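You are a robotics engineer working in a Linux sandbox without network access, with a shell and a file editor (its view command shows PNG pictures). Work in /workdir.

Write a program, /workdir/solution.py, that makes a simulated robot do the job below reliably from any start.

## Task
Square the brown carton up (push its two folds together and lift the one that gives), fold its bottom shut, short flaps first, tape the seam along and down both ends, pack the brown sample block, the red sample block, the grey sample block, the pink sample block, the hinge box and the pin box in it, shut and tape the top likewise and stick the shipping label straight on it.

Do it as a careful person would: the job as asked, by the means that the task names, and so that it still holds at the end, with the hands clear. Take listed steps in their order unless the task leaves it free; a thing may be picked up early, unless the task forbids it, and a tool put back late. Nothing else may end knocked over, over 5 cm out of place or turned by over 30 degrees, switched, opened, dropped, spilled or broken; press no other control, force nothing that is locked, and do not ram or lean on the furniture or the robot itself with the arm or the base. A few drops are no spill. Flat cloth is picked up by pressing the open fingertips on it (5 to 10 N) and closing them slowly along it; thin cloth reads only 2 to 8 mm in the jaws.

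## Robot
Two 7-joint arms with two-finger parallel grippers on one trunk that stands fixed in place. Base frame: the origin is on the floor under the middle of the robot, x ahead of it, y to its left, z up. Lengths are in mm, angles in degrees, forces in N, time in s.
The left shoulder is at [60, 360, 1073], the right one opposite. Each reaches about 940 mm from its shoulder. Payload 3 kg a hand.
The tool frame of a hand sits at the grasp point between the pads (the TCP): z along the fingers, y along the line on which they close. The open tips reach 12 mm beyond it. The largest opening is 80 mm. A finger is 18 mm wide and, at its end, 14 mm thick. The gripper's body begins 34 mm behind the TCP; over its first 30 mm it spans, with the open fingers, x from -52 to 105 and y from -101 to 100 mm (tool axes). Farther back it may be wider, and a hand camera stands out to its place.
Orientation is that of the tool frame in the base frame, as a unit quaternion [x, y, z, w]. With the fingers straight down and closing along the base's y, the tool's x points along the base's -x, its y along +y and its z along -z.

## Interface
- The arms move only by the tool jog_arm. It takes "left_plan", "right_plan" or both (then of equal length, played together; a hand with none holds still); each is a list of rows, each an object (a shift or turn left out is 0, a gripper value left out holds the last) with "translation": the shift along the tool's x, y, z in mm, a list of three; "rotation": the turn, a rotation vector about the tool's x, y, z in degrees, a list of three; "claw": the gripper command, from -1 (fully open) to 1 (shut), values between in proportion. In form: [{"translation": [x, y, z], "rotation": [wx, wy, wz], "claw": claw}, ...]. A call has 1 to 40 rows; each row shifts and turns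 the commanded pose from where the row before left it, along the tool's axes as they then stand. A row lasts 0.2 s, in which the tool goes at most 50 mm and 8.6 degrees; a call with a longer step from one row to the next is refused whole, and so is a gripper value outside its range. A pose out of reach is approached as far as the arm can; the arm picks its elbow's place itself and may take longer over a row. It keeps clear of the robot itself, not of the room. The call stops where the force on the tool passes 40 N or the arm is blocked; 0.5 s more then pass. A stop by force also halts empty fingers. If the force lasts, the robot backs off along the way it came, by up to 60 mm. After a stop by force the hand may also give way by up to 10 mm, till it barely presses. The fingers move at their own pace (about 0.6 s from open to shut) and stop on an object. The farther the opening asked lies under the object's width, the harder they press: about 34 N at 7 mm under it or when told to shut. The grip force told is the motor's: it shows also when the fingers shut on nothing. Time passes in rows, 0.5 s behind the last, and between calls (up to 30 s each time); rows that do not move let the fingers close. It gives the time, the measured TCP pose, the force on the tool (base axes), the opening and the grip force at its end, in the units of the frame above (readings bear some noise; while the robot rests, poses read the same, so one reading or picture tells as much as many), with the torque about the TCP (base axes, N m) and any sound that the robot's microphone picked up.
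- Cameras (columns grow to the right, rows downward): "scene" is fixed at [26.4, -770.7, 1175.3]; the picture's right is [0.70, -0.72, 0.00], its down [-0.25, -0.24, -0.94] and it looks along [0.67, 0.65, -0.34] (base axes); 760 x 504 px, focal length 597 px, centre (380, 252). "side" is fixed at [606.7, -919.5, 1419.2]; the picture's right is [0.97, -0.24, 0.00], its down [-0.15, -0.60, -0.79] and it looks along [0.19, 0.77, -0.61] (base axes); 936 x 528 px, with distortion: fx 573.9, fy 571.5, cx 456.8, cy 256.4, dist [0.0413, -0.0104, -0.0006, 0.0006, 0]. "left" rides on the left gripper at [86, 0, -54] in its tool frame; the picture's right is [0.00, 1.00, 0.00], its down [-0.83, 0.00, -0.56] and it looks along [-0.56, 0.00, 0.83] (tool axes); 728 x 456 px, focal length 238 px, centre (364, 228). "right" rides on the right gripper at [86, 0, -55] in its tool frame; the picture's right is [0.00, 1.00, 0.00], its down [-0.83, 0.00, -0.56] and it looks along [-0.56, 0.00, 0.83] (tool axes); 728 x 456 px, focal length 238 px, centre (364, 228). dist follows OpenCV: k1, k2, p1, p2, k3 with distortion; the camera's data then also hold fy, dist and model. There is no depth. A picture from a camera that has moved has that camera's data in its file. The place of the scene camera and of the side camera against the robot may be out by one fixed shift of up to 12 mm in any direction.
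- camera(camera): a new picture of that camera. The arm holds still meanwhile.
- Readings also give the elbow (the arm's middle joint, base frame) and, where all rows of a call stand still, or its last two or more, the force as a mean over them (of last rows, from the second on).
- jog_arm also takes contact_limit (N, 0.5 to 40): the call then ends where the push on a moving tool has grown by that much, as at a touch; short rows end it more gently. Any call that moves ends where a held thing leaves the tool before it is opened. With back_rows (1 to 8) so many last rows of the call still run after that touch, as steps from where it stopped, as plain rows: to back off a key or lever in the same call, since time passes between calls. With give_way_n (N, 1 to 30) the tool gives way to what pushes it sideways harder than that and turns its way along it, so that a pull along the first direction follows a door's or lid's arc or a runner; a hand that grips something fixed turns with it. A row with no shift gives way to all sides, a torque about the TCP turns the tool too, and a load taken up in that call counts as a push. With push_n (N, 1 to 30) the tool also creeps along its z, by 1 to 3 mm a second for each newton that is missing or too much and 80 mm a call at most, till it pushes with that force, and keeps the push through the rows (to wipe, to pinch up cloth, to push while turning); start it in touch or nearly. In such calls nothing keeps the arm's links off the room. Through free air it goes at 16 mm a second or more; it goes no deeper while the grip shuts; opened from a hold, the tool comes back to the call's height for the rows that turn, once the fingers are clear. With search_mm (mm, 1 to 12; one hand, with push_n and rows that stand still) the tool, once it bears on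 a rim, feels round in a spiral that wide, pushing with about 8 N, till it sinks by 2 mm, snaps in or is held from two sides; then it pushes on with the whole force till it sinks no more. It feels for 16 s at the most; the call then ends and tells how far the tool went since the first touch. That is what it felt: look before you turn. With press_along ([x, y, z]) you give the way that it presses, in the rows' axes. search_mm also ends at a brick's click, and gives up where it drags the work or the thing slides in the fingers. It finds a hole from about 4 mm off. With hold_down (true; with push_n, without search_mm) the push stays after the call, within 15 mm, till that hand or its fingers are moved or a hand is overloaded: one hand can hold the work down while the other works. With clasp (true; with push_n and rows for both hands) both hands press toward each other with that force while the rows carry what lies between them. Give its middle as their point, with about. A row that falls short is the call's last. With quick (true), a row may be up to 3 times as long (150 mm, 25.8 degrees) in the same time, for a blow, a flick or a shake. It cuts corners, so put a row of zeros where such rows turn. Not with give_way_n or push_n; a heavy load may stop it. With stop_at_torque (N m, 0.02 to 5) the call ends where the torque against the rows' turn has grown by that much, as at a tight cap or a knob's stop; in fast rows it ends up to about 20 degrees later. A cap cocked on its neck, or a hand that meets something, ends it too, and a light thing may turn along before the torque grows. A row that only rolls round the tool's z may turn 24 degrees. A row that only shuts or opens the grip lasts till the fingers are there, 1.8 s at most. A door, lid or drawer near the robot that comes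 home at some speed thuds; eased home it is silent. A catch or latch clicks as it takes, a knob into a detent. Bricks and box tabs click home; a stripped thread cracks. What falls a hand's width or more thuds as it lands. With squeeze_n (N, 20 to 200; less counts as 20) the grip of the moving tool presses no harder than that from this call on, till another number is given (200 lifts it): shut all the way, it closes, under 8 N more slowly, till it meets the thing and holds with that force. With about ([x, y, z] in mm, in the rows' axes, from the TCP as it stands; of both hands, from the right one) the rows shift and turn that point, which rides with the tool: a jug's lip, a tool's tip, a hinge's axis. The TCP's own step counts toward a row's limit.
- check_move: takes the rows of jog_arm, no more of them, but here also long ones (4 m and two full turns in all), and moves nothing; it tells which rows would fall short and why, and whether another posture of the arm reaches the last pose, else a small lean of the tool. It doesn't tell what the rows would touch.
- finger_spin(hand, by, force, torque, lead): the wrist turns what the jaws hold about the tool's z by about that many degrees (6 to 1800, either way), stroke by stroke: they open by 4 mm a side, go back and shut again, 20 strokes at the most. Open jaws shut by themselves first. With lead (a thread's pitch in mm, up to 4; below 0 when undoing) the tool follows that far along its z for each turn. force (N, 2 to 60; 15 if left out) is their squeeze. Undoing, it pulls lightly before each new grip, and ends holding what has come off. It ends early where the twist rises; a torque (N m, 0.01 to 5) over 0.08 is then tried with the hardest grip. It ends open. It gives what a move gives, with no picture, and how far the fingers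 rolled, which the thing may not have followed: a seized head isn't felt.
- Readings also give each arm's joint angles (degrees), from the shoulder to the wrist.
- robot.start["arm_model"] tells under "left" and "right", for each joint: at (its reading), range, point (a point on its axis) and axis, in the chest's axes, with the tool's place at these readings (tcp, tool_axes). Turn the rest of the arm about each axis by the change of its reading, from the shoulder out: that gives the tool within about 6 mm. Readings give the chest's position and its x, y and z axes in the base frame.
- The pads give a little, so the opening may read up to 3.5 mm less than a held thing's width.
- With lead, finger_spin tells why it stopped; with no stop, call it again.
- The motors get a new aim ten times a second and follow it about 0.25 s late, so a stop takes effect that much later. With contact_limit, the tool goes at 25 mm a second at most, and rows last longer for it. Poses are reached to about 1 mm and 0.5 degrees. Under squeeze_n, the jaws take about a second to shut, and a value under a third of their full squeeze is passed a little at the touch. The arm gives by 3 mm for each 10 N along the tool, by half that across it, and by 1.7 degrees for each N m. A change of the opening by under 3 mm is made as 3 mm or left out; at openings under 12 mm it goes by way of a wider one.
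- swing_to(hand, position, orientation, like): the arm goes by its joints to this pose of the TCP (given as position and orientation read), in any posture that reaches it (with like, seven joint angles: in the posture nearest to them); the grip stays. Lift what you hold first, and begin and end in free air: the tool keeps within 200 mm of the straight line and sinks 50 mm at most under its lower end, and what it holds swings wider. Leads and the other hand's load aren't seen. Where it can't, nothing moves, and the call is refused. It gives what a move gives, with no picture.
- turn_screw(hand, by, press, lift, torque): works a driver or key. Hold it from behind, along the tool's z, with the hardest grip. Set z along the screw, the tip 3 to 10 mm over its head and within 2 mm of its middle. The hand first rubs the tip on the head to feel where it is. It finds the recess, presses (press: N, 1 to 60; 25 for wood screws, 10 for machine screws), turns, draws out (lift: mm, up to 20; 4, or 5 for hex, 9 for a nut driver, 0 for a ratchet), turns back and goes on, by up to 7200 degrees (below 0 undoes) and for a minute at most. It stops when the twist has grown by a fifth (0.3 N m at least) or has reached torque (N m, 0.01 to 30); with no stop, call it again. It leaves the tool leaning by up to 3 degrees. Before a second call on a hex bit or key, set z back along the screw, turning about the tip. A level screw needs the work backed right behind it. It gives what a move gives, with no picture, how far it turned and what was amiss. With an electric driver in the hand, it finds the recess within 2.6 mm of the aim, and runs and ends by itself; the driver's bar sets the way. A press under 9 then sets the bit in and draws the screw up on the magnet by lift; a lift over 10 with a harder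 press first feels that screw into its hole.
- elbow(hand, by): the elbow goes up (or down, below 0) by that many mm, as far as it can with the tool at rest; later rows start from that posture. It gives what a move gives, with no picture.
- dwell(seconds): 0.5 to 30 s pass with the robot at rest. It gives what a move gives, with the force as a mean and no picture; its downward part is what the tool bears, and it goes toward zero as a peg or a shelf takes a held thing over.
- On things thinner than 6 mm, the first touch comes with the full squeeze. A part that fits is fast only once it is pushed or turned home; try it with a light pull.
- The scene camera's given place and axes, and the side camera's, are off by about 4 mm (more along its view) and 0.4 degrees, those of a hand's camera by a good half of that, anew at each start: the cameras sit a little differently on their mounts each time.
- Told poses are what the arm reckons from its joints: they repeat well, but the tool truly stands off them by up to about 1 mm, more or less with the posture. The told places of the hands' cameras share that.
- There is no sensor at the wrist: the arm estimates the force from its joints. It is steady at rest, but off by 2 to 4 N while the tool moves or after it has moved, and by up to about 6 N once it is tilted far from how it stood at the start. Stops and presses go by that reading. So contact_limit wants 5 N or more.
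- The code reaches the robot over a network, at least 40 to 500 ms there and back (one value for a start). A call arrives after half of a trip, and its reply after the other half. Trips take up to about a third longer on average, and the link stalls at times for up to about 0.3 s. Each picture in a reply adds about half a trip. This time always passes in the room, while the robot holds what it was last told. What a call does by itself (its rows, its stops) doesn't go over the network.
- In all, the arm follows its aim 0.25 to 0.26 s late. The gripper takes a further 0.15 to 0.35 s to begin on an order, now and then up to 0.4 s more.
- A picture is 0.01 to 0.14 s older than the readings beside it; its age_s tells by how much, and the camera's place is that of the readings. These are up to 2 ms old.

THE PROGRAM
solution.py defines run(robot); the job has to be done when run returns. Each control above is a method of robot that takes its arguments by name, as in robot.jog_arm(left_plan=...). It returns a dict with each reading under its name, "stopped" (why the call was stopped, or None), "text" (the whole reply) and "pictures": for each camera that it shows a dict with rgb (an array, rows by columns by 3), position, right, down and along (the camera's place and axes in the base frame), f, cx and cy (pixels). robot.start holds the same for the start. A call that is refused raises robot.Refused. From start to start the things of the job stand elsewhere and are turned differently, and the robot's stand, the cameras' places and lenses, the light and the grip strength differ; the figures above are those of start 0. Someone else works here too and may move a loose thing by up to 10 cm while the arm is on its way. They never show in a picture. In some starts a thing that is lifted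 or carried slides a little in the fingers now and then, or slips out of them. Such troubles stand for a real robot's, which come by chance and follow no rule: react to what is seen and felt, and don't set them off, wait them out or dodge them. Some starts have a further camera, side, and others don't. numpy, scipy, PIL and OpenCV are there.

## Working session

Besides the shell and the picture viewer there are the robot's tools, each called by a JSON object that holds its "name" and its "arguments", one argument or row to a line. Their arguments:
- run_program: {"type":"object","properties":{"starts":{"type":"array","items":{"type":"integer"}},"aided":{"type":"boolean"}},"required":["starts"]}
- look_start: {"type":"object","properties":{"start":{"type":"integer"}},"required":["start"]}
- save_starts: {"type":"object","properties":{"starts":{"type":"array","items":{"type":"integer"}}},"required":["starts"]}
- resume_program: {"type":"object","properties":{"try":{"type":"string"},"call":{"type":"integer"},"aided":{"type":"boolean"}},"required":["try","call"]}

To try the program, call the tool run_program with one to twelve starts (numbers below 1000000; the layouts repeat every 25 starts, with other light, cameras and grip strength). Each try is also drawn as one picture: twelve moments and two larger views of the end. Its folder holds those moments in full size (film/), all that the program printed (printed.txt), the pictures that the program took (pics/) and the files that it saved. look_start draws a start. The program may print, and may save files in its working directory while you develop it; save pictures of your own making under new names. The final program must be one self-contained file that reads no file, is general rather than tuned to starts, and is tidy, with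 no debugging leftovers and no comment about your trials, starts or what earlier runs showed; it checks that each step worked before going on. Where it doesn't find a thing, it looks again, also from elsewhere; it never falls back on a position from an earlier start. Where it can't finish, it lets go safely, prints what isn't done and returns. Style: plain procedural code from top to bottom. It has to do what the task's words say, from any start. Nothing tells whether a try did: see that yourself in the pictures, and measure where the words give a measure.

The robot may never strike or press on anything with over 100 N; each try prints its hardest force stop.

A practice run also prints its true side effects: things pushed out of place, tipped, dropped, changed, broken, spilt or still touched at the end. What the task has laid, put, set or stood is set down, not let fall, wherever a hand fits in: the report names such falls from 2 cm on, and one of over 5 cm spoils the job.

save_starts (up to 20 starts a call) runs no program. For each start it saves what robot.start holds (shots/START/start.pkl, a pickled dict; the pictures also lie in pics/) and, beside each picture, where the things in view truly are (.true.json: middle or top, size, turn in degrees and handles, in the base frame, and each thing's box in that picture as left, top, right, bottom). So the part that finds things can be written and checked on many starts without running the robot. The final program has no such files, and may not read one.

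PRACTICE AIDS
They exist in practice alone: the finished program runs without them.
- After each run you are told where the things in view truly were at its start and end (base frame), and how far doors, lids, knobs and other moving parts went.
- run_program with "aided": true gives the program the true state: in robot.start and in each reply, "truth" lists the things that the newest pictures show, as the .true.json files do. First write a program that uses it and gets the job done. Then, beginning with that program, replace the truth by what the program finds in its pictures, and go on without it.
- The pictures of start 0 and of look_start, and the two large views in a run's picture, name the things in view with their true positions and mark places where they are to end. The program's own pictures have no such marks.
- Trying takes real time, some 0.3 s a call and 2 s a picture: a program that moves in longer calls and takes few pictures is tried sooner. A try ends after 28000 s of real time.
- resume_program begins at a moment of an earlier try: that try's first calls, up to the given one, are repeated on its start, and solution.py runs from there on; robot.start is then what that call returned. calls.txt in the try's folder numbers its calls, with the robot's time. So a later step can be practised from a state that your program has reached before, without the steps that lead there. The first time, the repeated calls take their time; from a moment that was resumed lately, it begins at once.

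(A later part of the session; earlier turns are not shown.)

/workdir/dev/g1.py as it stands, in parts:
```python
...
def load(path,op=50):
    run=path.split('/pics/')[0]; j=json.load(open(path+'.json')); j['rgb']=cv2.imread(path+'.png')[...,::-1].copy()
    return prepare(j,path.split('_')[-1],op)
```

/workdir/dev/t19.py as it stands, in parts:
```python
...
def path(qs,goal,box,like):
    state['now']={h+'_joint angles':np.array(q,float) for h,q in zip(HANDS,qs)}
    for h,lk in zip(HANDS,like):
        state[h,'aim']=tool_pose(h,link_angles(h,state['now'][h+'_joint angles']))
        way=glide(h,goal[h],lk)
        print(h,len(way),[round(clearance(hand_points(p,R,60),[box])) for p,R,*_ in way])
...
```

View /workdir/runs/116_start318/film.png

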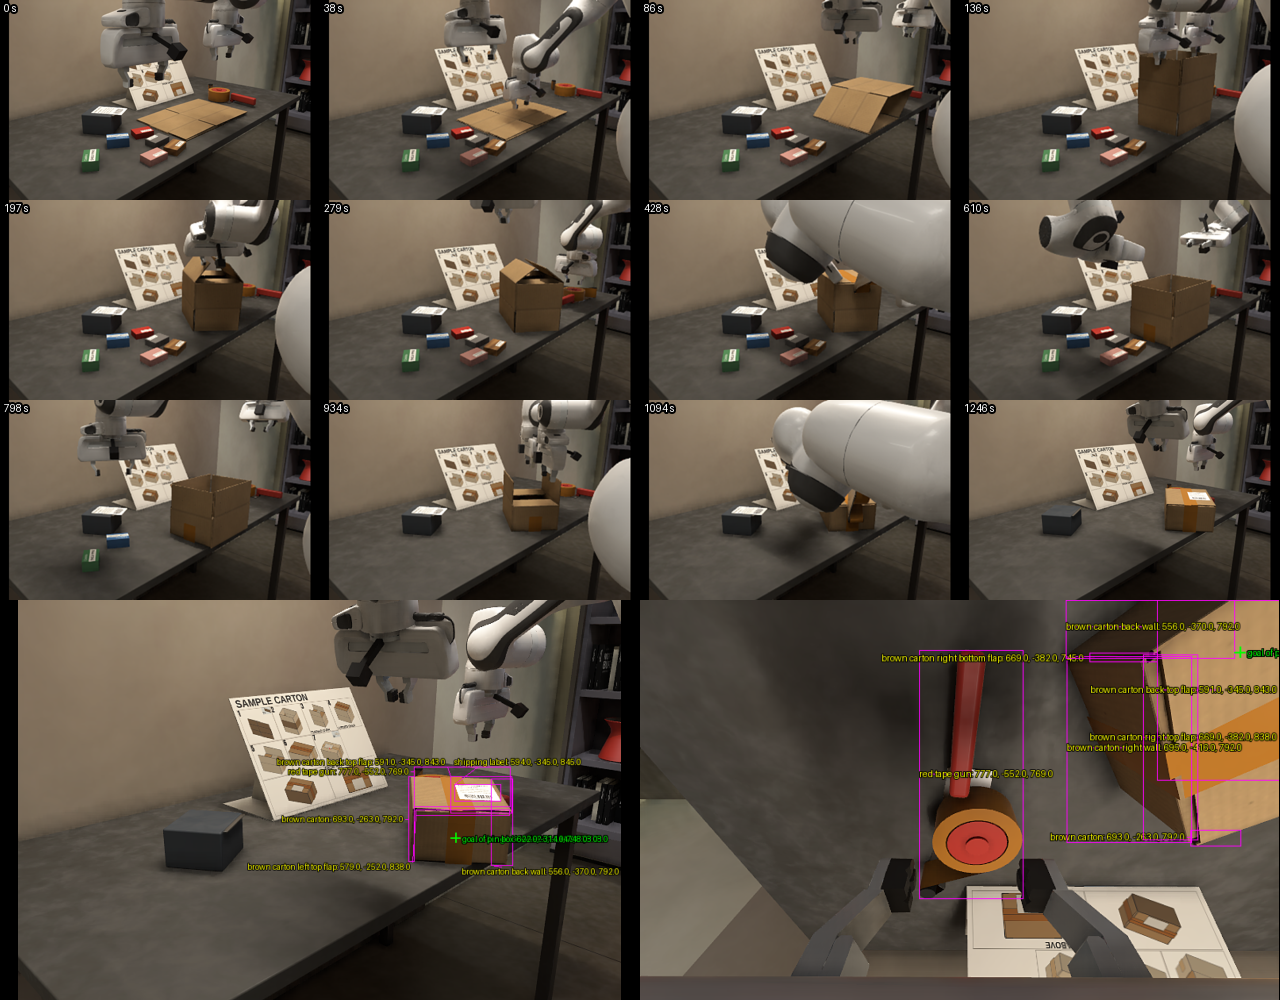

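```bash
cd /workdir && cat runs/116_start318/printed.txt | head; awk '$2>190 && $2<400' runs/116_start318/calls.txt | tr '\n' ';' | cut -c1-3500; echo; ls runs/116_start318/pics/*.png | sed 's/.*\///' | tr '\n' ' '; cat dev/mont.py
```

```text
tape_seam: the gun has slipped out of the fingers
tape_seam: stopped in row 4 (right hand): the force on the tool passed its limit at 45 N (the readings are from after the stop); the commanded pose is now the measured one
putting the gun down: stopped in row 4 (right hand): the force on the tool passed its limit at 48 N (the readings are from after the stop); the commanded pose is now the measured one
The carton is packed, taped and labelled.
86 193.7 s jog_arm;87 194.9 s dwell;88 197.2 s jog_arm;89 200.6 s jog_arm;90 203.9 s jog_arm;91 206.5 s jog_arm;92 209.6 s jog_arm;93 209.9 s camera;94 210.2 s camera;95 216.9 s jog_arm;96 217.2 s camera;97 219.1 s jog_arm;98 220.3 s jog_arm;99 222.6 s jog_arm;100 224.6 s jog_arm;101 224.9 s camera;102 227.6 s jog_arm;103 233.9 s jog_arm;104 234.8 s jog_arm;105 237.1 s jog_arm;106 238.4 s jog_arm;107 240.0 s jog_arm;108 242.1 s jog_arm;109 244.8 s jog_arm;110 248.0 s jog_arm;111 250.7 s jog_arm;112 252.0 s dwell;113 257.7 s jog_arm;114 258.0 s camera;115 258.4 s camera;116 262.9 s jog_arm;117 263.1 s camera;118 265.2 s jog_arm;119 265.4 s camera;120 267.7 s jog_arm;121 267.9 s camera;122 272.0 s jog_arm;123 272.2 s camera;124 274.6 s jog_arm;125 274.8 s camera;126 278.6 s jog_arm;127 279.7 s jog_arm;128 281.8 s jog_arm;129 283.7 s jog_arm;130 284.0 s camera;131 285.8 s jog_arm;132 291.7 s jog_arm;133 294.0 s jog_arm;134 296.1 s jog_arm;135 297.8 s jog_arm;136 299.0 s jog_arm;137 299.2 s camera;138 302.6 s jog_arm;139 302.9 s camera;140 303.3 s camera;141 307.2 s jog_arm;142 308.5 s dwell;143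 310.8 s jog_arm;144 313.3 s jog_arm;145 316.7 s jog_arm;146 319.2 s jog_arm;147 321.2 s jog_arm;148 321.4 s camera;149 321.8 s camera;150 326.9 s jog_arm;151 327.2 s camera;152 329.2 s jog_arm;153 330.4 s jog_arm;154 332.6 s jog_arm;155 334.4 s jog_arm;156 334.6 s camera;157 338.1 s jog_arm;158 344.1 s jog_arm;159 345.0 s jog_arm;160 351.9 s jog_arm;161 352.1 s camera;162 358.7 s jog_arm;163 358.9 s camera;164 362.6 s jog_arm;165 363.7 s jog_arm;166 365.2 s jog_arm;167 369.8 s jog_arm;168 371.1 s dwell;169 372.8 s jog_arm;170 374.9 s jog_arm;171 377.1 s jog_arm;172 382.9 s jog_arm;173 384.2 s dwell;174 385.7 s jog_arm;175 387.3 s jog_arm;176 389.0 s jog_arm;177 390.8 s jog_arm;178 392.5 s jog_arm;179 394.3 s jog_arm;180 396.0 s jog_arm;

000_left.png 000_right.png 000_scene.png 000_side.png 002_left.png 003_right.png 006_left.png 007_right.png 009_left.png 010_right.png 013_right.png 015_right.png 021_right.png 027_right.png 030_right.png 038_right.png 058_left.png 059_right.png 075_left.png 076_right.png 089_left.png 090_right.png 098_left.png 099_right.png 107_left.png 108_right.png 118_left.png 119_right.png 121_right.png 127_right.png 142_left.png 143_right.png 146_right.png 148_right.png 150_right.png 152_right.png 154_right.png 160_right.png 168_right.png 170_left.png 171_right.png 180_left.png 181_right.png 183_right.png 189_right.png 195_right.png 197_right.png 249_left.png 250_right.png 253_right.png 255_right.png 257_right.png 259_right.png 261_right.png 274_right.png 276_right.png 278_right.png 280_right.png 285_right.png 291_right.png 293_left.png 294_right.png 296_left.png 297_right.png 324_left.png 325_right.png 328_left.png 329_right.png 333_left.png 342_right.png 352_left.png 359_left.png 364_left.png 372_right.png 383_left.png 391_right.png 401_left.png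 410_left.png 414_left.png 422_right.png 433_left.png 450_left.png 459_right.png 469_left.png 477_right.png 486_left.png 487_right.png 497_left.png 498_right.png 505_left.png 506_right.png 512_left.png 513_right.png 521_left.png 522_right.png 525_right.png 530_right.png 535_right.png 537_right.png 586_right.png 588_left.png 589_right.png 591_left.png 592_right.png 602_left.png 603_right.png 606_left.png 614_left.png 618_right.png 628_left.png 629_right.png 639_left.png 640_right.png 642_right.png import sys, cv2, numpy as np
# usage: mont.py out cols scale file[:x0,y0,x1,y1] ...
out, cols, sc = sys.argv[1], int(sys.argv[2]), float(sys.argv[3])
ims = []
for a in sys.argv[4:]:
    f, *c = a.split(':')
    im = cv2.imread(f)
    if c:
        x0, y0, x1, y1 = map(int, c[0].split(',')); im = im[y0:y1, x0:x1]
    im = cv2.resize(im, None, fx=sc, fy=sc, interpolation=cv2.INTER_CUBIC if sc > 1 else cv2.INTER_AREA)
    cv2.putText(im, f.split('/')[-1][:-4], (4, 14), 0, 0.5, (0, 255, 255), 1)
    ims.append(im)
H = max(i.shape[0] for i in ims); W = max(i.shape[1] for i in ims)
ims = [cv2.copyMakeBorder(i, 0, H - i.shape[0], 0, W - i.shape[1], 0) for i in ims]
while len(ims) % cols: ims.append(np.zeros_like(ims[0]))
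cv2.imwrite(out, np.vstack([np.hstack(ims[i:i + cols]) for i in range(0, len(ims), cols)]))
```

```bash
cd /workdir && P=runs/116_start318/pics; python dev/mont.py tmp/a.png 3 0.66 $P/121_right.png $P/127_right.png $P/142_left.png $P/146_right.png $P/148_right.png $P/150_right.png $P/152_right.png $P/154_right.png $P/160_right.png $P/168_right.png $P/183_right.png $P/189_right.png
```

```text
(no output)
```

View /workdir/tmp/a.png

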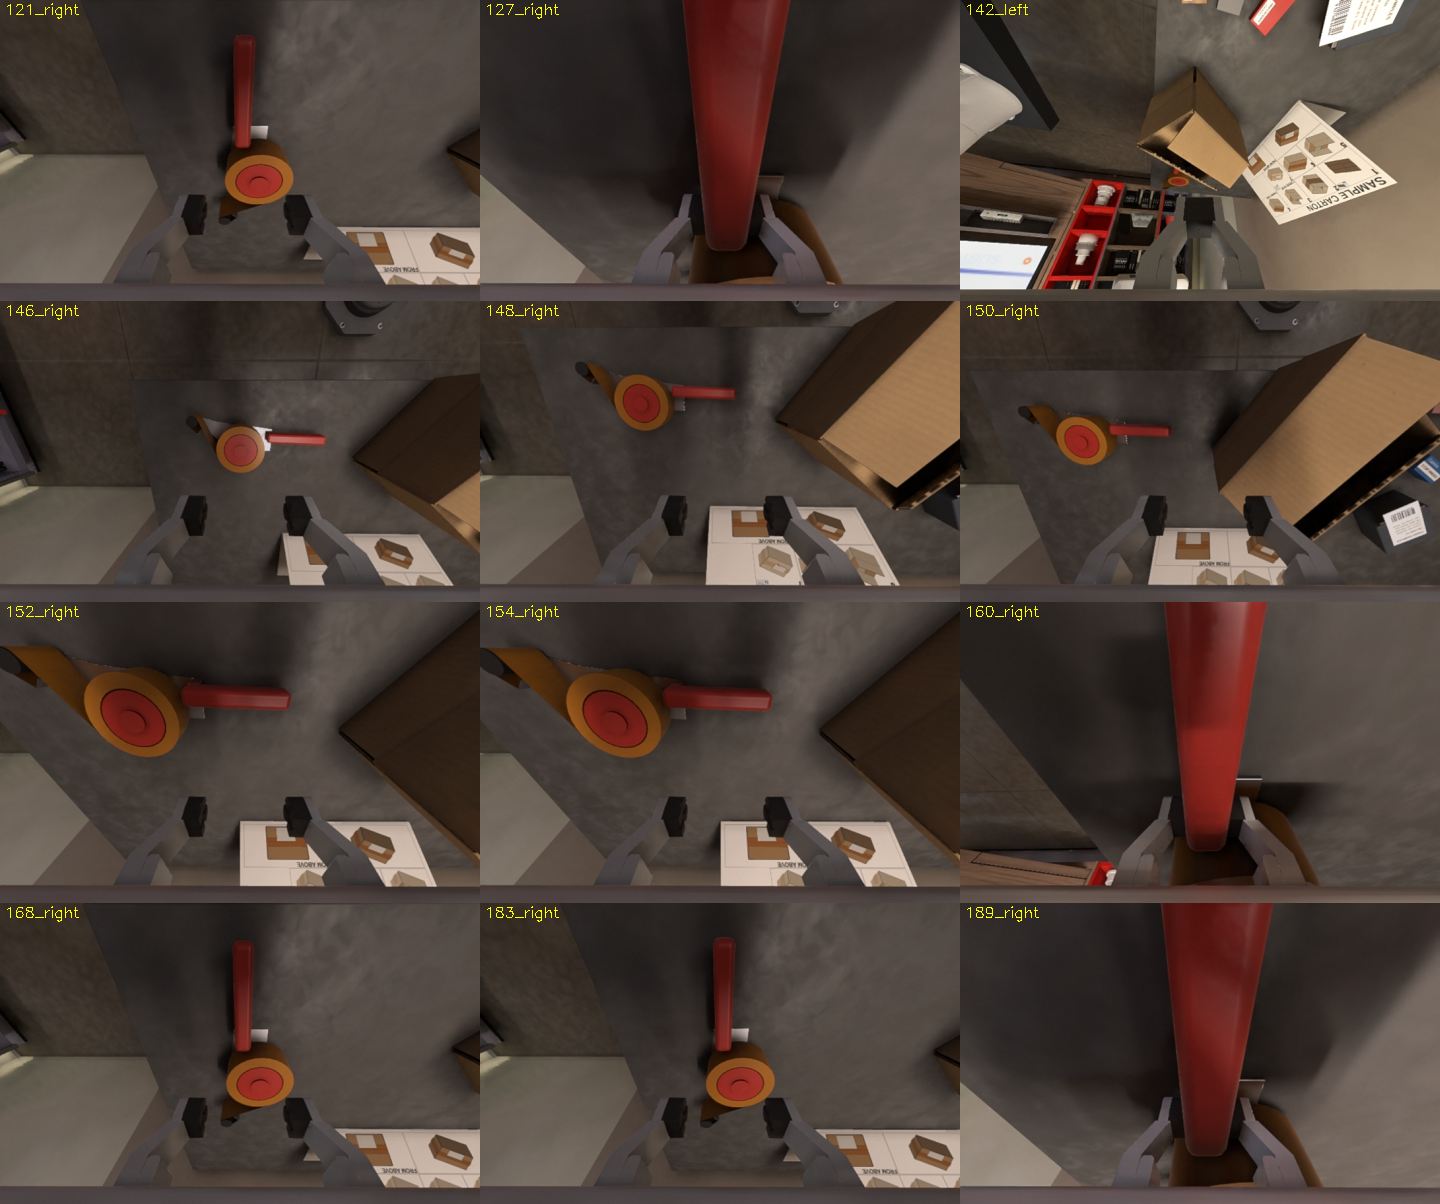

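```bash
cd /workdir && P=runs/116_start318/pics; awk '$2>470 && $2<620' runs/116_start318/calls.txt | tr '\n' ';' | cut -c1-3500; python dev/mont.py tmp/a.png 3 0.66 $P/197_right.png $P/249_left.png $P/250_right.png $P/253_right.png $P/257_right.png $P/259_right.png $P/261_right.png $P/274_right.png $P/278_right.png $P/280_right.png $P/285_right.png $P/291_right.png
```

```text
207 470.6 s jog_arm;208 471.9 s dwell;209 477.5 s jog_arm;210 477.7 s camera;211 478.1 s camera;212 482.5 s jog_arm;213 482.7 s camera;214 484.8 s jog_arm;215 485.1 s camera;216 487.1 s jog_arm;217 487.4 s camera;218 491.1 s jog_arm;219 491.4 s camera;220 492.9 s jog_arm;221 493.1 s camera;222 498.7 s jog_arm;223 499.8 s jog_arm;224 502.0 s jog_arm;225 504.2 s jog_arm;226 507.2 s jog_arm;227 515.9 s jog_arm;228 519.1 s jog_arm;229 520.4 s jog_arm;230 521.8 s jog_arm;231 523.3 s jog_arm;232 525.4 s jog_arm;233 525.6 s camera;234 527.7 s jog_arm;235 528.0 s camera;236 530.0 s jog_arm;237 530.2 s camera;238 534.0 s jog_arm;239 534.3 s camera;240 536.2 s jog_arm;241 537.4 s jog_arm;242 539.5 s jog_arm;243 541.6 s jog_arm;244 541.8 s camera;245 544.0 s jog_arm;246 545.4 s jog_arm;247 546.9 s jog_arm;248 548.1 s jog_arm;249 548.3 s camera;250 551.8 s jog_arm;251 552.0 s camera;252 552.4 s camera;253 555.6 s jog_arm;254 555.9 s camera;255 556.2 s camera;256 559.8 s jog_arm;257 561.6 s jog_arm;258 562.9 s dwell;259 564.6 s jog_arm;260 568.1 s jog_arm;261 570.0 s jog_arm;262 571.1 s jog_arm;263 578.7 s jog_arm;264 581.4 s jog_arm;265 582.6 s dwell;266 584.5 s jog_arm;267 588.9 s jog_arm;268 590.6 s jog_arm;269 591.8 s jog_arm;270 596.1 s jog_arm;271 597.6 s jog_arm;272 598.9 s dwell;273 600.8 s jog_arm;274 605.1 s jog_arm;275 606.9 s jog_arm;276 608.0 s jog_arm;277 609.8 s jog_arm;278 618.6 s jog_arm;
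```

View /workdir/tmp/a.png

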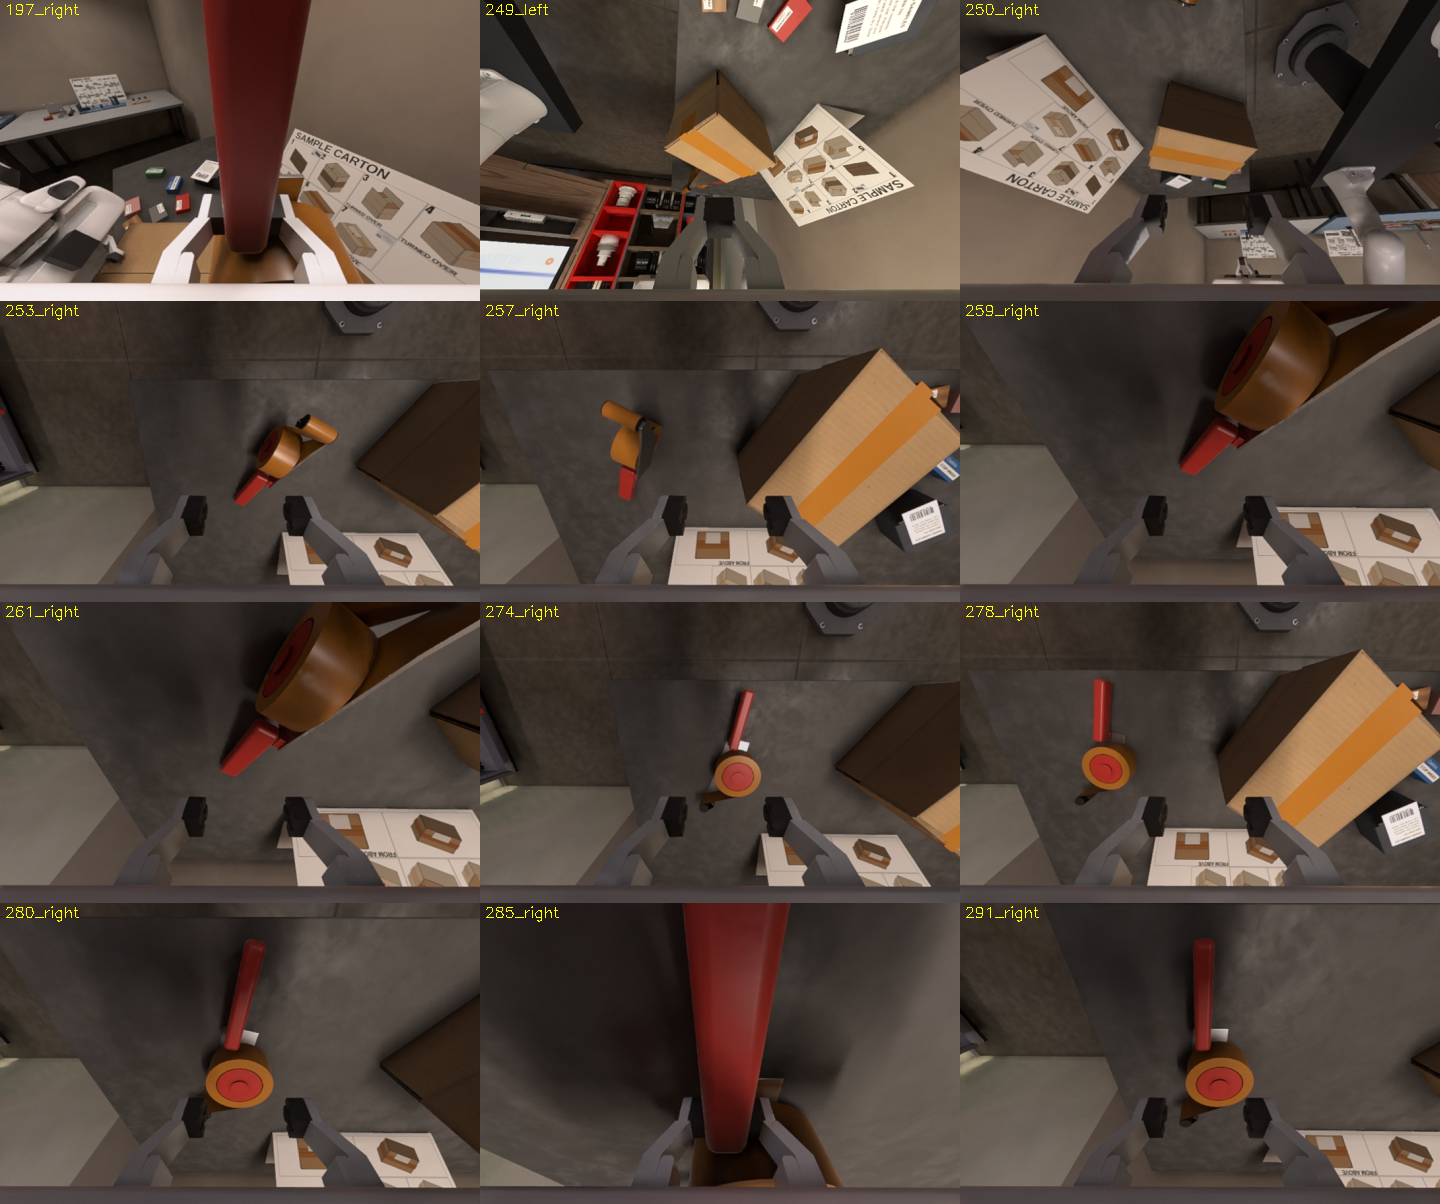

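```bash
cd /workdir; cat src/k_pack.py; sed -n '/^def lift_item/,$p' src/f_items.py | head -5; grep -n "^def " src/f_items.py; cmp solution.py runs/116_start315/solution.py && echo same; grep -n -i -E "open\(|pickle|truth|imwrite|debug|TODO|start [0-9]|run [0-9]|trial|import " solution.py; grep -n "print(" solution.py; grep -n "#" solution.py; awk 'length>150' solution.py | wc -l
```

```text
# ---------------------------------------------------------------- packing

WRIST_OVER_FLAPS = 777


def packing_grip(name):
    """The grip on the item where it belongs: in two piles in the carton's middle, which leaves the short flaps room to swing down."""
    names, values = list(ITEMS), state["carton"]
    k = names.index(name)
    yaw = values[2] + 180 * (k % 2)
    hold = item_grip(name, (*values[:2] + 42 * vec(cos(yaw), sin(yaw)), yaw), PACKING_WAYS[0])
    return shifted(hold, (4 + sum(ITEMS[under][1][2] for under in names[k % 2:k:2])) * Z, hold[2])


def bring_for_packing(name):
    carton = (state["carton"], *OPEN_BOUNDS)
    for _ in range(12):
        way = None if stands(name) else best_grip(name, obstacles(name, carton), PACKING_WAYS)
        if way is None:
            make_room(name, carton, OVER_FLAPS)
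        elif bring_item(name, way, packing_grip(name), OVER_FLAPS):
            return
    raise Trouble(f"the {name} could not be picked up")


def watch_carton():
    """Where the right hand's camera sees the open carton."""
    pic, values = look("right"), state["carton"]
    return fit(lambda place: carton_shape([*place, *values[2:]], SHUT), values[:2], (20, 20), [(pic, colour_mask(pic, "brown"))], (16, 8, 4))[0]


def pack_items():
    """The left hand packs, while the right hand's camera watches that the carton stays where it is."""
    if not carton_is_at(PACKING_PLACE, 7):
        carry_by_flaps(PACKING_PLACE, SHUT)
    values = state["carton"]
    travel(right=facing("right", vec(600, values[1] - 420, 1120), vec(*values[:2], 850)))
    find_items()
    before = watch_carton()
    for name in list(state["items"]):
        bring_for_packing(name)
        if np.linalg.norm(watch_carton() - before) > 6:
            raise Trouble("the carton has been moved")
        set_item_down(packing_grip(name), OVER_FLAPS, WRIST_OVER_FLAPS)
        del state["items"][name]
    find_carton(values, OPEN, SHUT)
13:def stands(name):
18:def item_points(name, place):
22:def obstacles(name, carton):
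28:def clearance(points, boxes):
36:def hand_room(pose, boxes):
44:def gripped_width(name, way):
48:def item_grip(name, place, way):
55:def grip_room(name, place, boxes, ways):
59:def best_grip(name, boxes, ways):
66:def on_table(points):
70:def best_topple(name, place, boxes):
86:def free_place(name, way, boxes, keep_off=None):
103:def touches_on(name, along):
113:def best_drag(name, boxes, along=0):
132:def lies_at(seen, place, slack):
136:def approach_item(name, pose, height):
155:def holds_item(name, way):
159:def set_item_down(hold, height, lowest=TABLE):
170:def bring_item(name, way, goal, height):
193:def carry_item(name, way, place, height):
200:def drag_item(name, touch, shift, height):
212:def make_room(name, carton, height):
230:def clear_carton_area():
same
5:import re
7:import cv2
8:import numpy as np
9:from scipy.spatial.transform import Rotation
443:        def misses(trial):
444:            parts, out = shape(trial), []
1875:            print(f"putting the gun down: {trouble}")
1885:            print(f"backing off: {trouble}")
1900:            print(f"{step.__name__}: {trouble}")
1936:            print(f"Stopped, because {trouble}. Not done: {', '.join(what for what, *_ in STEPS[k:])}.")
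1938:    print("The carton is packed, taped and labelled.")
26:# ---------------------------------------------------------------- geometry
78:# ---------------------------------------------------------------- the arms
333:# ---------------------------------------------------------------- seeing
490:# ---------------------------------------------------------------- the things of the job
680:# ---------------------------------------------------------------- looking over the table
778:# ---------------------------------------------------------------- the tape gun
999:# ---------------------------------------------------------------- handling the items
1004:# A way to grip an item is the hand's turn against it, and how far off its middle the fingers are.
1235:# ---------------------------------------------------------------- squaring the carton up
1370:# ---------------------------------------------------------------- folding the flaps
1457:# ---------------------------------------------------------------- taping
1642:# ---------------------------------------------------------------- turning the carton over
1708:# ---------------------------------------------------------------- packing
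1756:# ---------------------------------------------------------------- labelling
1867:# ---------------------------------------------------------------- the job
0
```

```bash
cd /workdir && sed -n '120,237p' src/f_items.py
```

```text
    for length in range(20, 215, 15) if touches else ():
        for shift in (length * vec(cos(heading), sin(heading), 0) for heading in range(0, 360, 15)):
            steps = np.linspace(shift, 0 * shift, length // 15 + 1, endpoint=False)
            if not on_table(points + shift) or clearance(np.vstack([points + step for step in steps]), boxes) <= least:
                continue
            if grip_room(name, place + shift, boxes, ALL_WAYS) > 8:
                for touch in touches:
                    if all(hand_room(shifted(touch, step, touch[2]), boxes) for step in steps):
                        return touch, shift
    return None


def lies_at(seen, place, slack):
    return np.linalg.norm(seen[:2] - place[:2]) < slack and abs(wrap(seen[2] - place[2], 180)) < slack


def approach_item(name, pose, height):
    """Comes down over the item and looks. Tells whether it still lies there, and else finds all items anew."""
    place, size = state["items"][name], state["sizes"][name]
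    for seen_from_afar in (False, True):
        travel(left=raised("left", (*pose[:2], 80), height))
        move(left=shifted(pose, 90 * Z))
        settle("left")
        seen, quality = see_item_near(look("left"), name, size, place)
        if quality > 0.5 and lies_at(seen, place, 10):
            state["items"][name] = vec(*seen[:2], place[2] + wrap(seen[2] - place[2], 180))
            return True
        if seen_from_afar:
            return True
        find_items()
        if not lies_at(state["items"][name], place, 4) or state["sizes"][name] != size:
            return False
        state["items"][name] = place


def holds_item(name, way):
    return abs(opening("left") + 1 - gripped_width(name, way)) < 4


def set_item_down(hold, height, lowest=TABLE):
    """Sets the held item down by feel, at about the pose hold but not under lowest, lets go and rises to height."""
    move(left=shifted(hold, max(16, lowest + 8 - hold[0][2]) * Z), speed=120)
    settle("left")
    move(left=shifted(hold, max(-5, lowest - hold[0][2]) * Z), contact_limit=6, speed=20)
    grip("left", hold[2])
    state["left", "load"] = None
    move(left=shifted(aim("left"), 30 * Z), speed=80)
    rise("left", height)


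def bring_item(name, way, goal, height):
    """Picks the item up and brings it over the pose goal, at height. Tells whether it is then in the hand."""
    if not approach_item(name, item_grip(name, state["items"][name], way), height):
        return False
    hold = item_grip(name, state["items"][name], way)
    move(left=[shifted(hold, 60 * Z, hold[2]), shifted(hold, 28 * Z)], speed=120)
    if not move(left=hold, contact_limit=7):
        grip("left", 0, squeeze_n=20)
        state["left", "load"] = hold
        move(left=shifted(hold, 15 * Z), speed=40)
        if not holds_item(name, way):
            set_item_down(hold, height)
        rise("left", height)
        if holds_item(name, way) and state["left", "load"]:
            travel(left=raised("left", goal[:2], height))
            settle("left")
            if holds_item(name, way):
                return True
    state["left", "load"] = None
    find_items()
    return False


def carry_item(name, way, place, height):
    goal = item_grip(name, place, way)
    if bring_item(name, way, goal, height):
        set_item_down(goal, height)
        state["items"][name] = place


def drag_item(name, touch, shift, height):
    planned = state["items"][name]
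    if approach_item(name, touch, height):
        touch = shifted(touch, vec(*(state["items"][name] - planned)[:2], 0), touch[2])
        grip("left", touch[2], squeeze_n=200)
        move(left=shifted(touch, 10 * Z), speed=100)
        move(left=shifted(touch, -6 * Z), contact_limit=6, speed=12)
        move(left=[shifted(aim("left"), -1.5 * Z), shifted(aim("left"), shift - 1.5 * Z)], contact_limit=25, speed=25)
        rise("left", height)
        find_items()


def make_room(name, carton, height):
    """Takes one step toward a good place for the item: lays it flat, carries it, drags it free, or moves a neighbour off."""
    here = state["items"][name][:2]
    for other in sorted(state["items"], key=lambda other: np.linalg.norm(state["items"][other][:2] - here)):
        boxes = obstacles(other, carton)
        topple = stands(other) and best_topple(other, state["items"][other], boxes)
        if topple:
            return drag_item(other, *topple, height)
        way = best_grip(other, boxes, ALL_WAYS)
        place = way and free_place(other, way, boxes, None if other == name else here)
        if place is not None:
            return carry_item(other, way, place, height)
        drag = way is None and (best_drag(other, boxes) or best_drag(other, boxes, 20) or best_drag(other, boxes, -20))
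        if drag:
            return drag_item(other, *drag, height)
    raise Trouble(f"there is no room to get at the {name}")


def clear_carton_area():
    """Moves the items that lie where the carton is to be worked on."""
    for _ in range(20):
        in_the_way = [name for name, place in state["items"].items() if item_points(name, place)[:, 1].min() < -22 or stands(name)]
        if not in_the_way:
            return
        make_room(min(in_the_way, key=lambda name: state["items"][name][0]), (state["carton"], *FLAT_BOUNDS), 880)
    raise Trouble("the table could not be cleared for the carton")
```

```bash
cd /workdir && cat > dev/slips.py <<'EOF'
import sys,glob,json,os,numpy as np
for run in sys.argv[1:]:
    calls=[l.split() for l in open(run+'/calls.txt')]
    cams=[i for i,c in enumerate(calls) if c[3]=='camera']
    pics=[f for f in sorted(glob.glob(run+'/pics/*.json')) if not os.path.basename(f).startswith('000') and 'true' not in f]
    assert len(pics)==len(cams),(len(pics),len(cams))
    out=[]
    for k,(i,f) in enumerate(zip(cams,pics)):
        j=json.load(open(f)); p=np.array(j['position'])
        if 'left' in f and p[2]<945 and p[1]>-200:
            nxt=cams[k+1] if k+1<len(cams) else len(calls)
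            seq=''.join(c[3][0] for c in calls[i+1:nxt])
            out.append(f"{os.path.basename(f)[:3]}@{calls[i][1]}({p[0]:.0f},{p[1]:.0f}):{seq}>{os.path.basename(pics[k+1])[4].upper()}")
    print(run[-3:],'\n   '.join(out))
EOF
python dev/slips.py runs/116_start3*
```

```text
315 235@462.6(503,59):jjjj>L
   245@475.9(506,29):jjjjjjd>R
   264@506.6(584,333):jjjjjjd>R
   283@536.5(679,102):jj>L
   290@550.8(679,101):jjjjjjdjdjjjjjjd>L
   308@581.5(610,178):jjjjjjd>R
   327@612.0(654,199):jjjjjjd>R
   346@648.1(692,63):jjjjjj>L
   358@663.9(691,61):jjjjjj>L
   369@681.3(688,85):jjjjjjj>L
   382@697.5(685,76):jjjjjjdjdjjjjjjd>L
   400@725.7(730,205):jjjjjjd>R
   418@760.2(813,250):jjjjjjd>R
   471@873.7(542,-133):>R
316 342@619.3(778,267):jjjjjjd>R
   361@653.1(667,70):jjjjjjd>R
   381@686.6(676,-6):jjjjjjd>R
   399@714.9(754,329):jjjjjjd>R
   418@749.2(667,93):jjjjjj>L
   430@763.4(658,97):jjjjjjdjdjjjjjjd>L
   447@787.6(686,4):jjjjjdjjjjj>L
   464@811.9(732,-70):jjjjjjd>R
   482@838.1(586,180):jjjjjjd>R
   535@942.2(543,-134):>R
317 235@469.3(664,156):jjjjjjd>R
   254@503.2(681,363):jjjjjjd>R
   274@537.5(714,-20):jjjjjjdjdjjjjjjd>L
   292@570.5(831,44):jjjjjjd>R
   311@603.9(583,134):jjjjjjd>R
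   331@645.1(684,211):jjjjjjd>R
   350@677.2(680,156):jjjjjjdjdjjjjjjd>L
   368@707.3(744,294):jjjjjjd>R
   421@822.1(542,-132):>R
318 333@634.3(575,134):jjjjjjd>R
   352@661.9(673,32):jjjjjj>L
   364@681.2(736,-80):jjjjjjd>R
   383@714.9(670,143):jjjjjjd>R
   401@745.0(598,26):jjjjjjj>L
   414@764.0(687,0):jjjjjjd>R
   433@800.9(689,190):jjjjjjdjdjjjjjjd>L
   450@832.2(746,268):jjjjjjd>R
   469@867.0(793,215):jjjjjjd>R
   521@977.6(542,-128):>R
319 015@13.7(658,-138):jjjjjjdjdjjjjjjd>L
   036@37.7(652,-23):jjjjjjdjdjjjjj>R
   270@470.9(597,256):jjjjjjd>R
   289@497.6(599,1):jjjjjjd>R
   310@535.1(580,125):jjjjjjd>R
   329@562.1(680,203):jjjjjjd>R
   348@590.4(774,298):jjjjjjd>R
   366@617.2(683,76):jjjjjj>L
   378@631.7(702,168):jjjjjjd>R
   431@738.2(540,-137):>R
320 237@499.9(595,146):jjjjjjd>R
   256@533.3(478,225):jjjjjjjd>R
   289@598.7(658,101):jjjjjjd>R
   308@631.3(642,83):jjjjjjd>R
   327@672.6(492,91):jjjjjjd>R
   346@707.7(844,297):jjjjjjdjdjjjjjjd>L
   364@745.2(760,109):jjjjjjd>R
   417@872.5(541,-129):>R
321 247@477.6(728,251):jjjjjjdjdjjjjjjd>L
   265@513.9(786,301):jjjjjjjdjj>L
   281@546.0(799,287):jjjjjjd>R
   300@577.9(556,227):jjjjjjd>R
   319@615.6(616,-10):jjjjjj>L
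   331@631.8(604,65):jjjjjjdjdjjjjjjd>L
   348@659.5(670,176):jjjjjjd>R
   367@693.7(877,215):jjjjjjd>R
   386@726.4(672,11):jjjjjj>L
   398@742.6(655,41):jjjjjjdjdjjjjjjd>L
   416@774.9(685,176):jjjjjjd>R
   446@829.5(796,292):jjjjjjdjdjjjjjjd>L
   464@859.8(775,341):jjjjjjj>L
   476@880.9(774,342):jjjjjjj>L
   488@901.0(769,176):jjjjjjjd>R
   542@1019.0(544,-129):>R
322 015@16.0(662,5):jjjjjjdjdjjjjjjd>L
   036@45.5(611,-31):jjjjjjjj>L
   052@62.0(612,-31):jjjjjjdjdjjjjjjd>L
   073@86.0(666,-6):jjjjjjj>L
   088@103.3(662,-11):jjjjjjdjdjjjjj>R
   317@538.9(670,-12):jjjjjjjdj>L
   332@563.7(652,100):jjjjjj>L
   344@583.0(736,106):jjjjjjd>R
   363@613.2(478,82):jjjjjjd>R
   381@642.5(768,167):jjjjjjd>R
   412@701.2(666,139):jjjjjjdjdjjjjjjd>L
   430@728.0(714,192):jjjjjjd>R
   450@764.7(580,138):jjjjjjd>R
   468@792.5(774,109):jjjjjjd>R
   521@902.8(542,-130):>R
323 030@40.2(590,6):jjjjjjdjdjjjjj>R
   272@485.7(656,8):jjjjjjdjdjjjjjjd>L
   291@513.5(626,176):jjjjjjd>R
   310@540.9(699,194):jjjjjjd>R
   329@573.8(746,111):jjjjjjd>R
   348@602.7(567,299):jjjjjjd>R
   367@640.3(591,100):jjjjjjd>R
   385@667.6(836,262):jjjjjj>L
   397@684.1(765,137):jjjjjjdjdjjjjjjd>L
   415@713.2(760,296):jjjjjjd>R
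   467@815.8(541,-131):>R
324 015@15.8(648,-53):jjjjjjdjdjjjjj>R
   251@449.3(579,132):jjjjjjd>R
   270@477.4(497,225):jjjjjjjd>R
   290@512.4(661,154):jjjjjjd>R
   309@541.2(685,50):jjjjjjd>R
   329@578.9(618,221):jjjjjjd>R
   347@604.9(677,73):jjjjjj>L
   359@619.6(660,-5):jjjjjjd>R
   412@728.9(541,-132):>R
```

```bash
cd /workdir && R=runs/116_start; nxt(){ ls $1/pics/*_left.png | awk -F/ -v n=$2 '{if (substr($NF,1,3)+0>n+0) {print; exit}}'; }; python dev/mont.py tmp/a.png 3 0.66 ${R}315/pics/235_left.png $(nxt ${R}315 235) ${R}315/pics/245_left.png ${R}316/pics/447_left.png $(nxt ${R}316 447) ${R}316/pics/464_left.png ${R}321/pics/265_left.png $(nxt ${R}321 265) ${R}321/pics/281_left.png ${R}322/pics/317_left.png $(nxt ${R}322 317) ${R}322/pics/332_left.png
```

```text
(no output)
```

View /workdir/tmp/a.png

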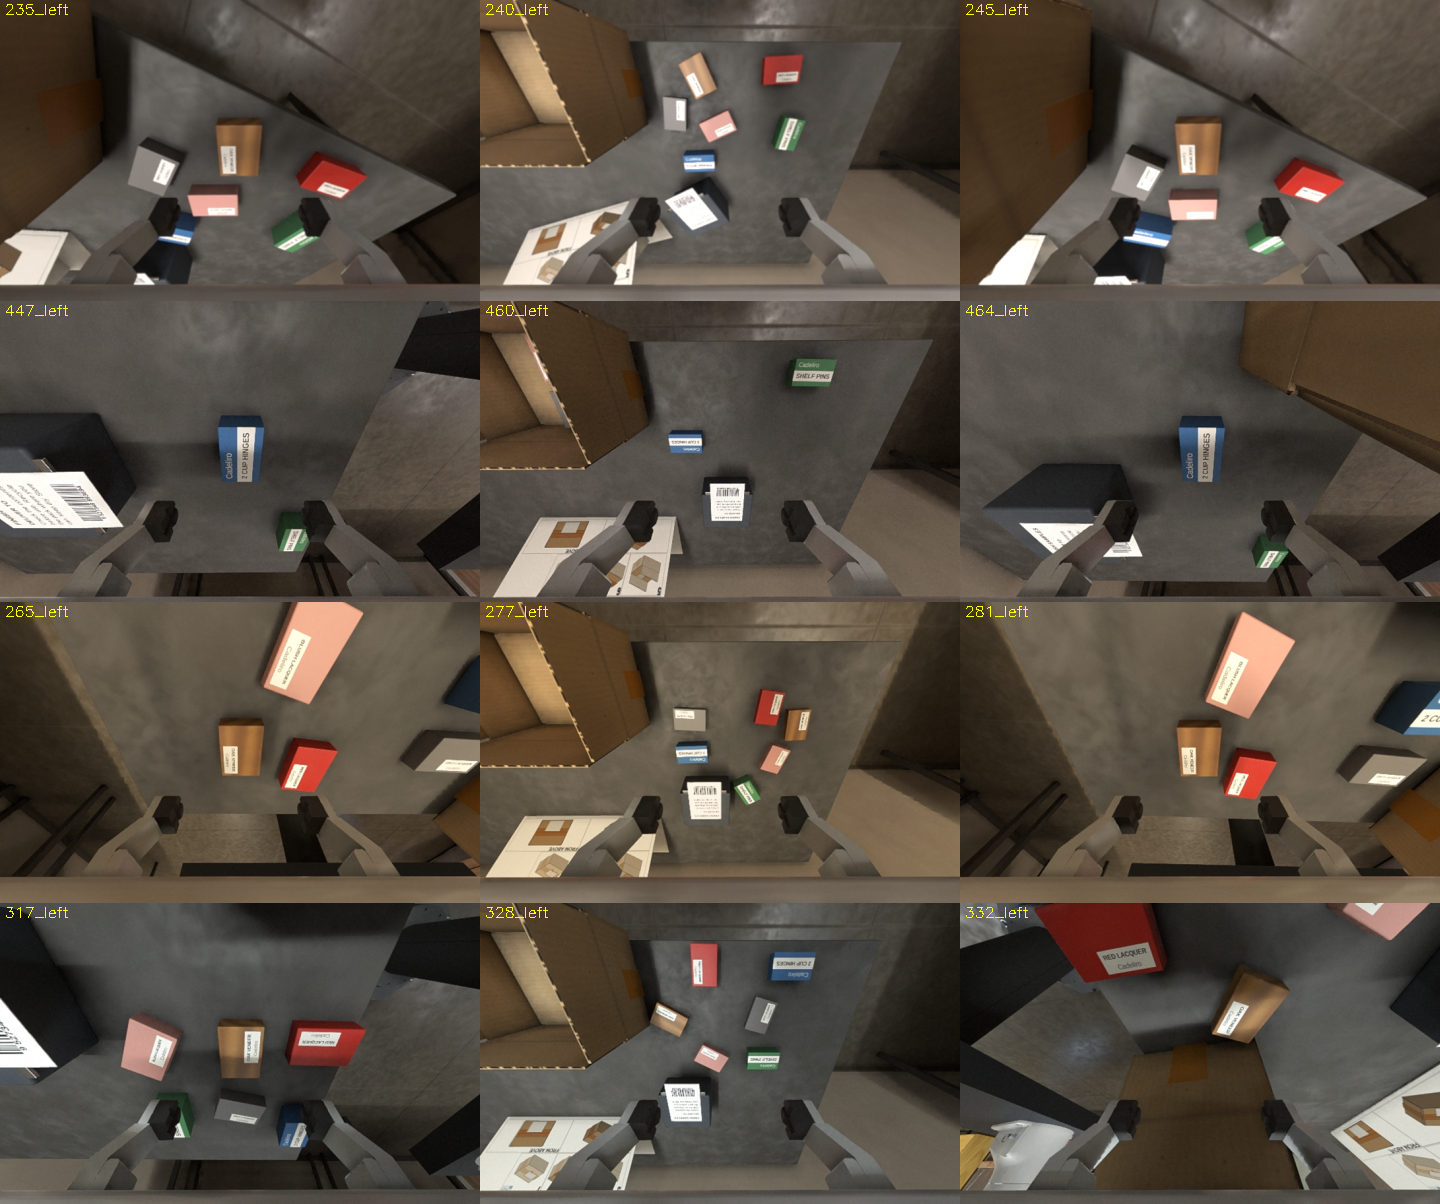

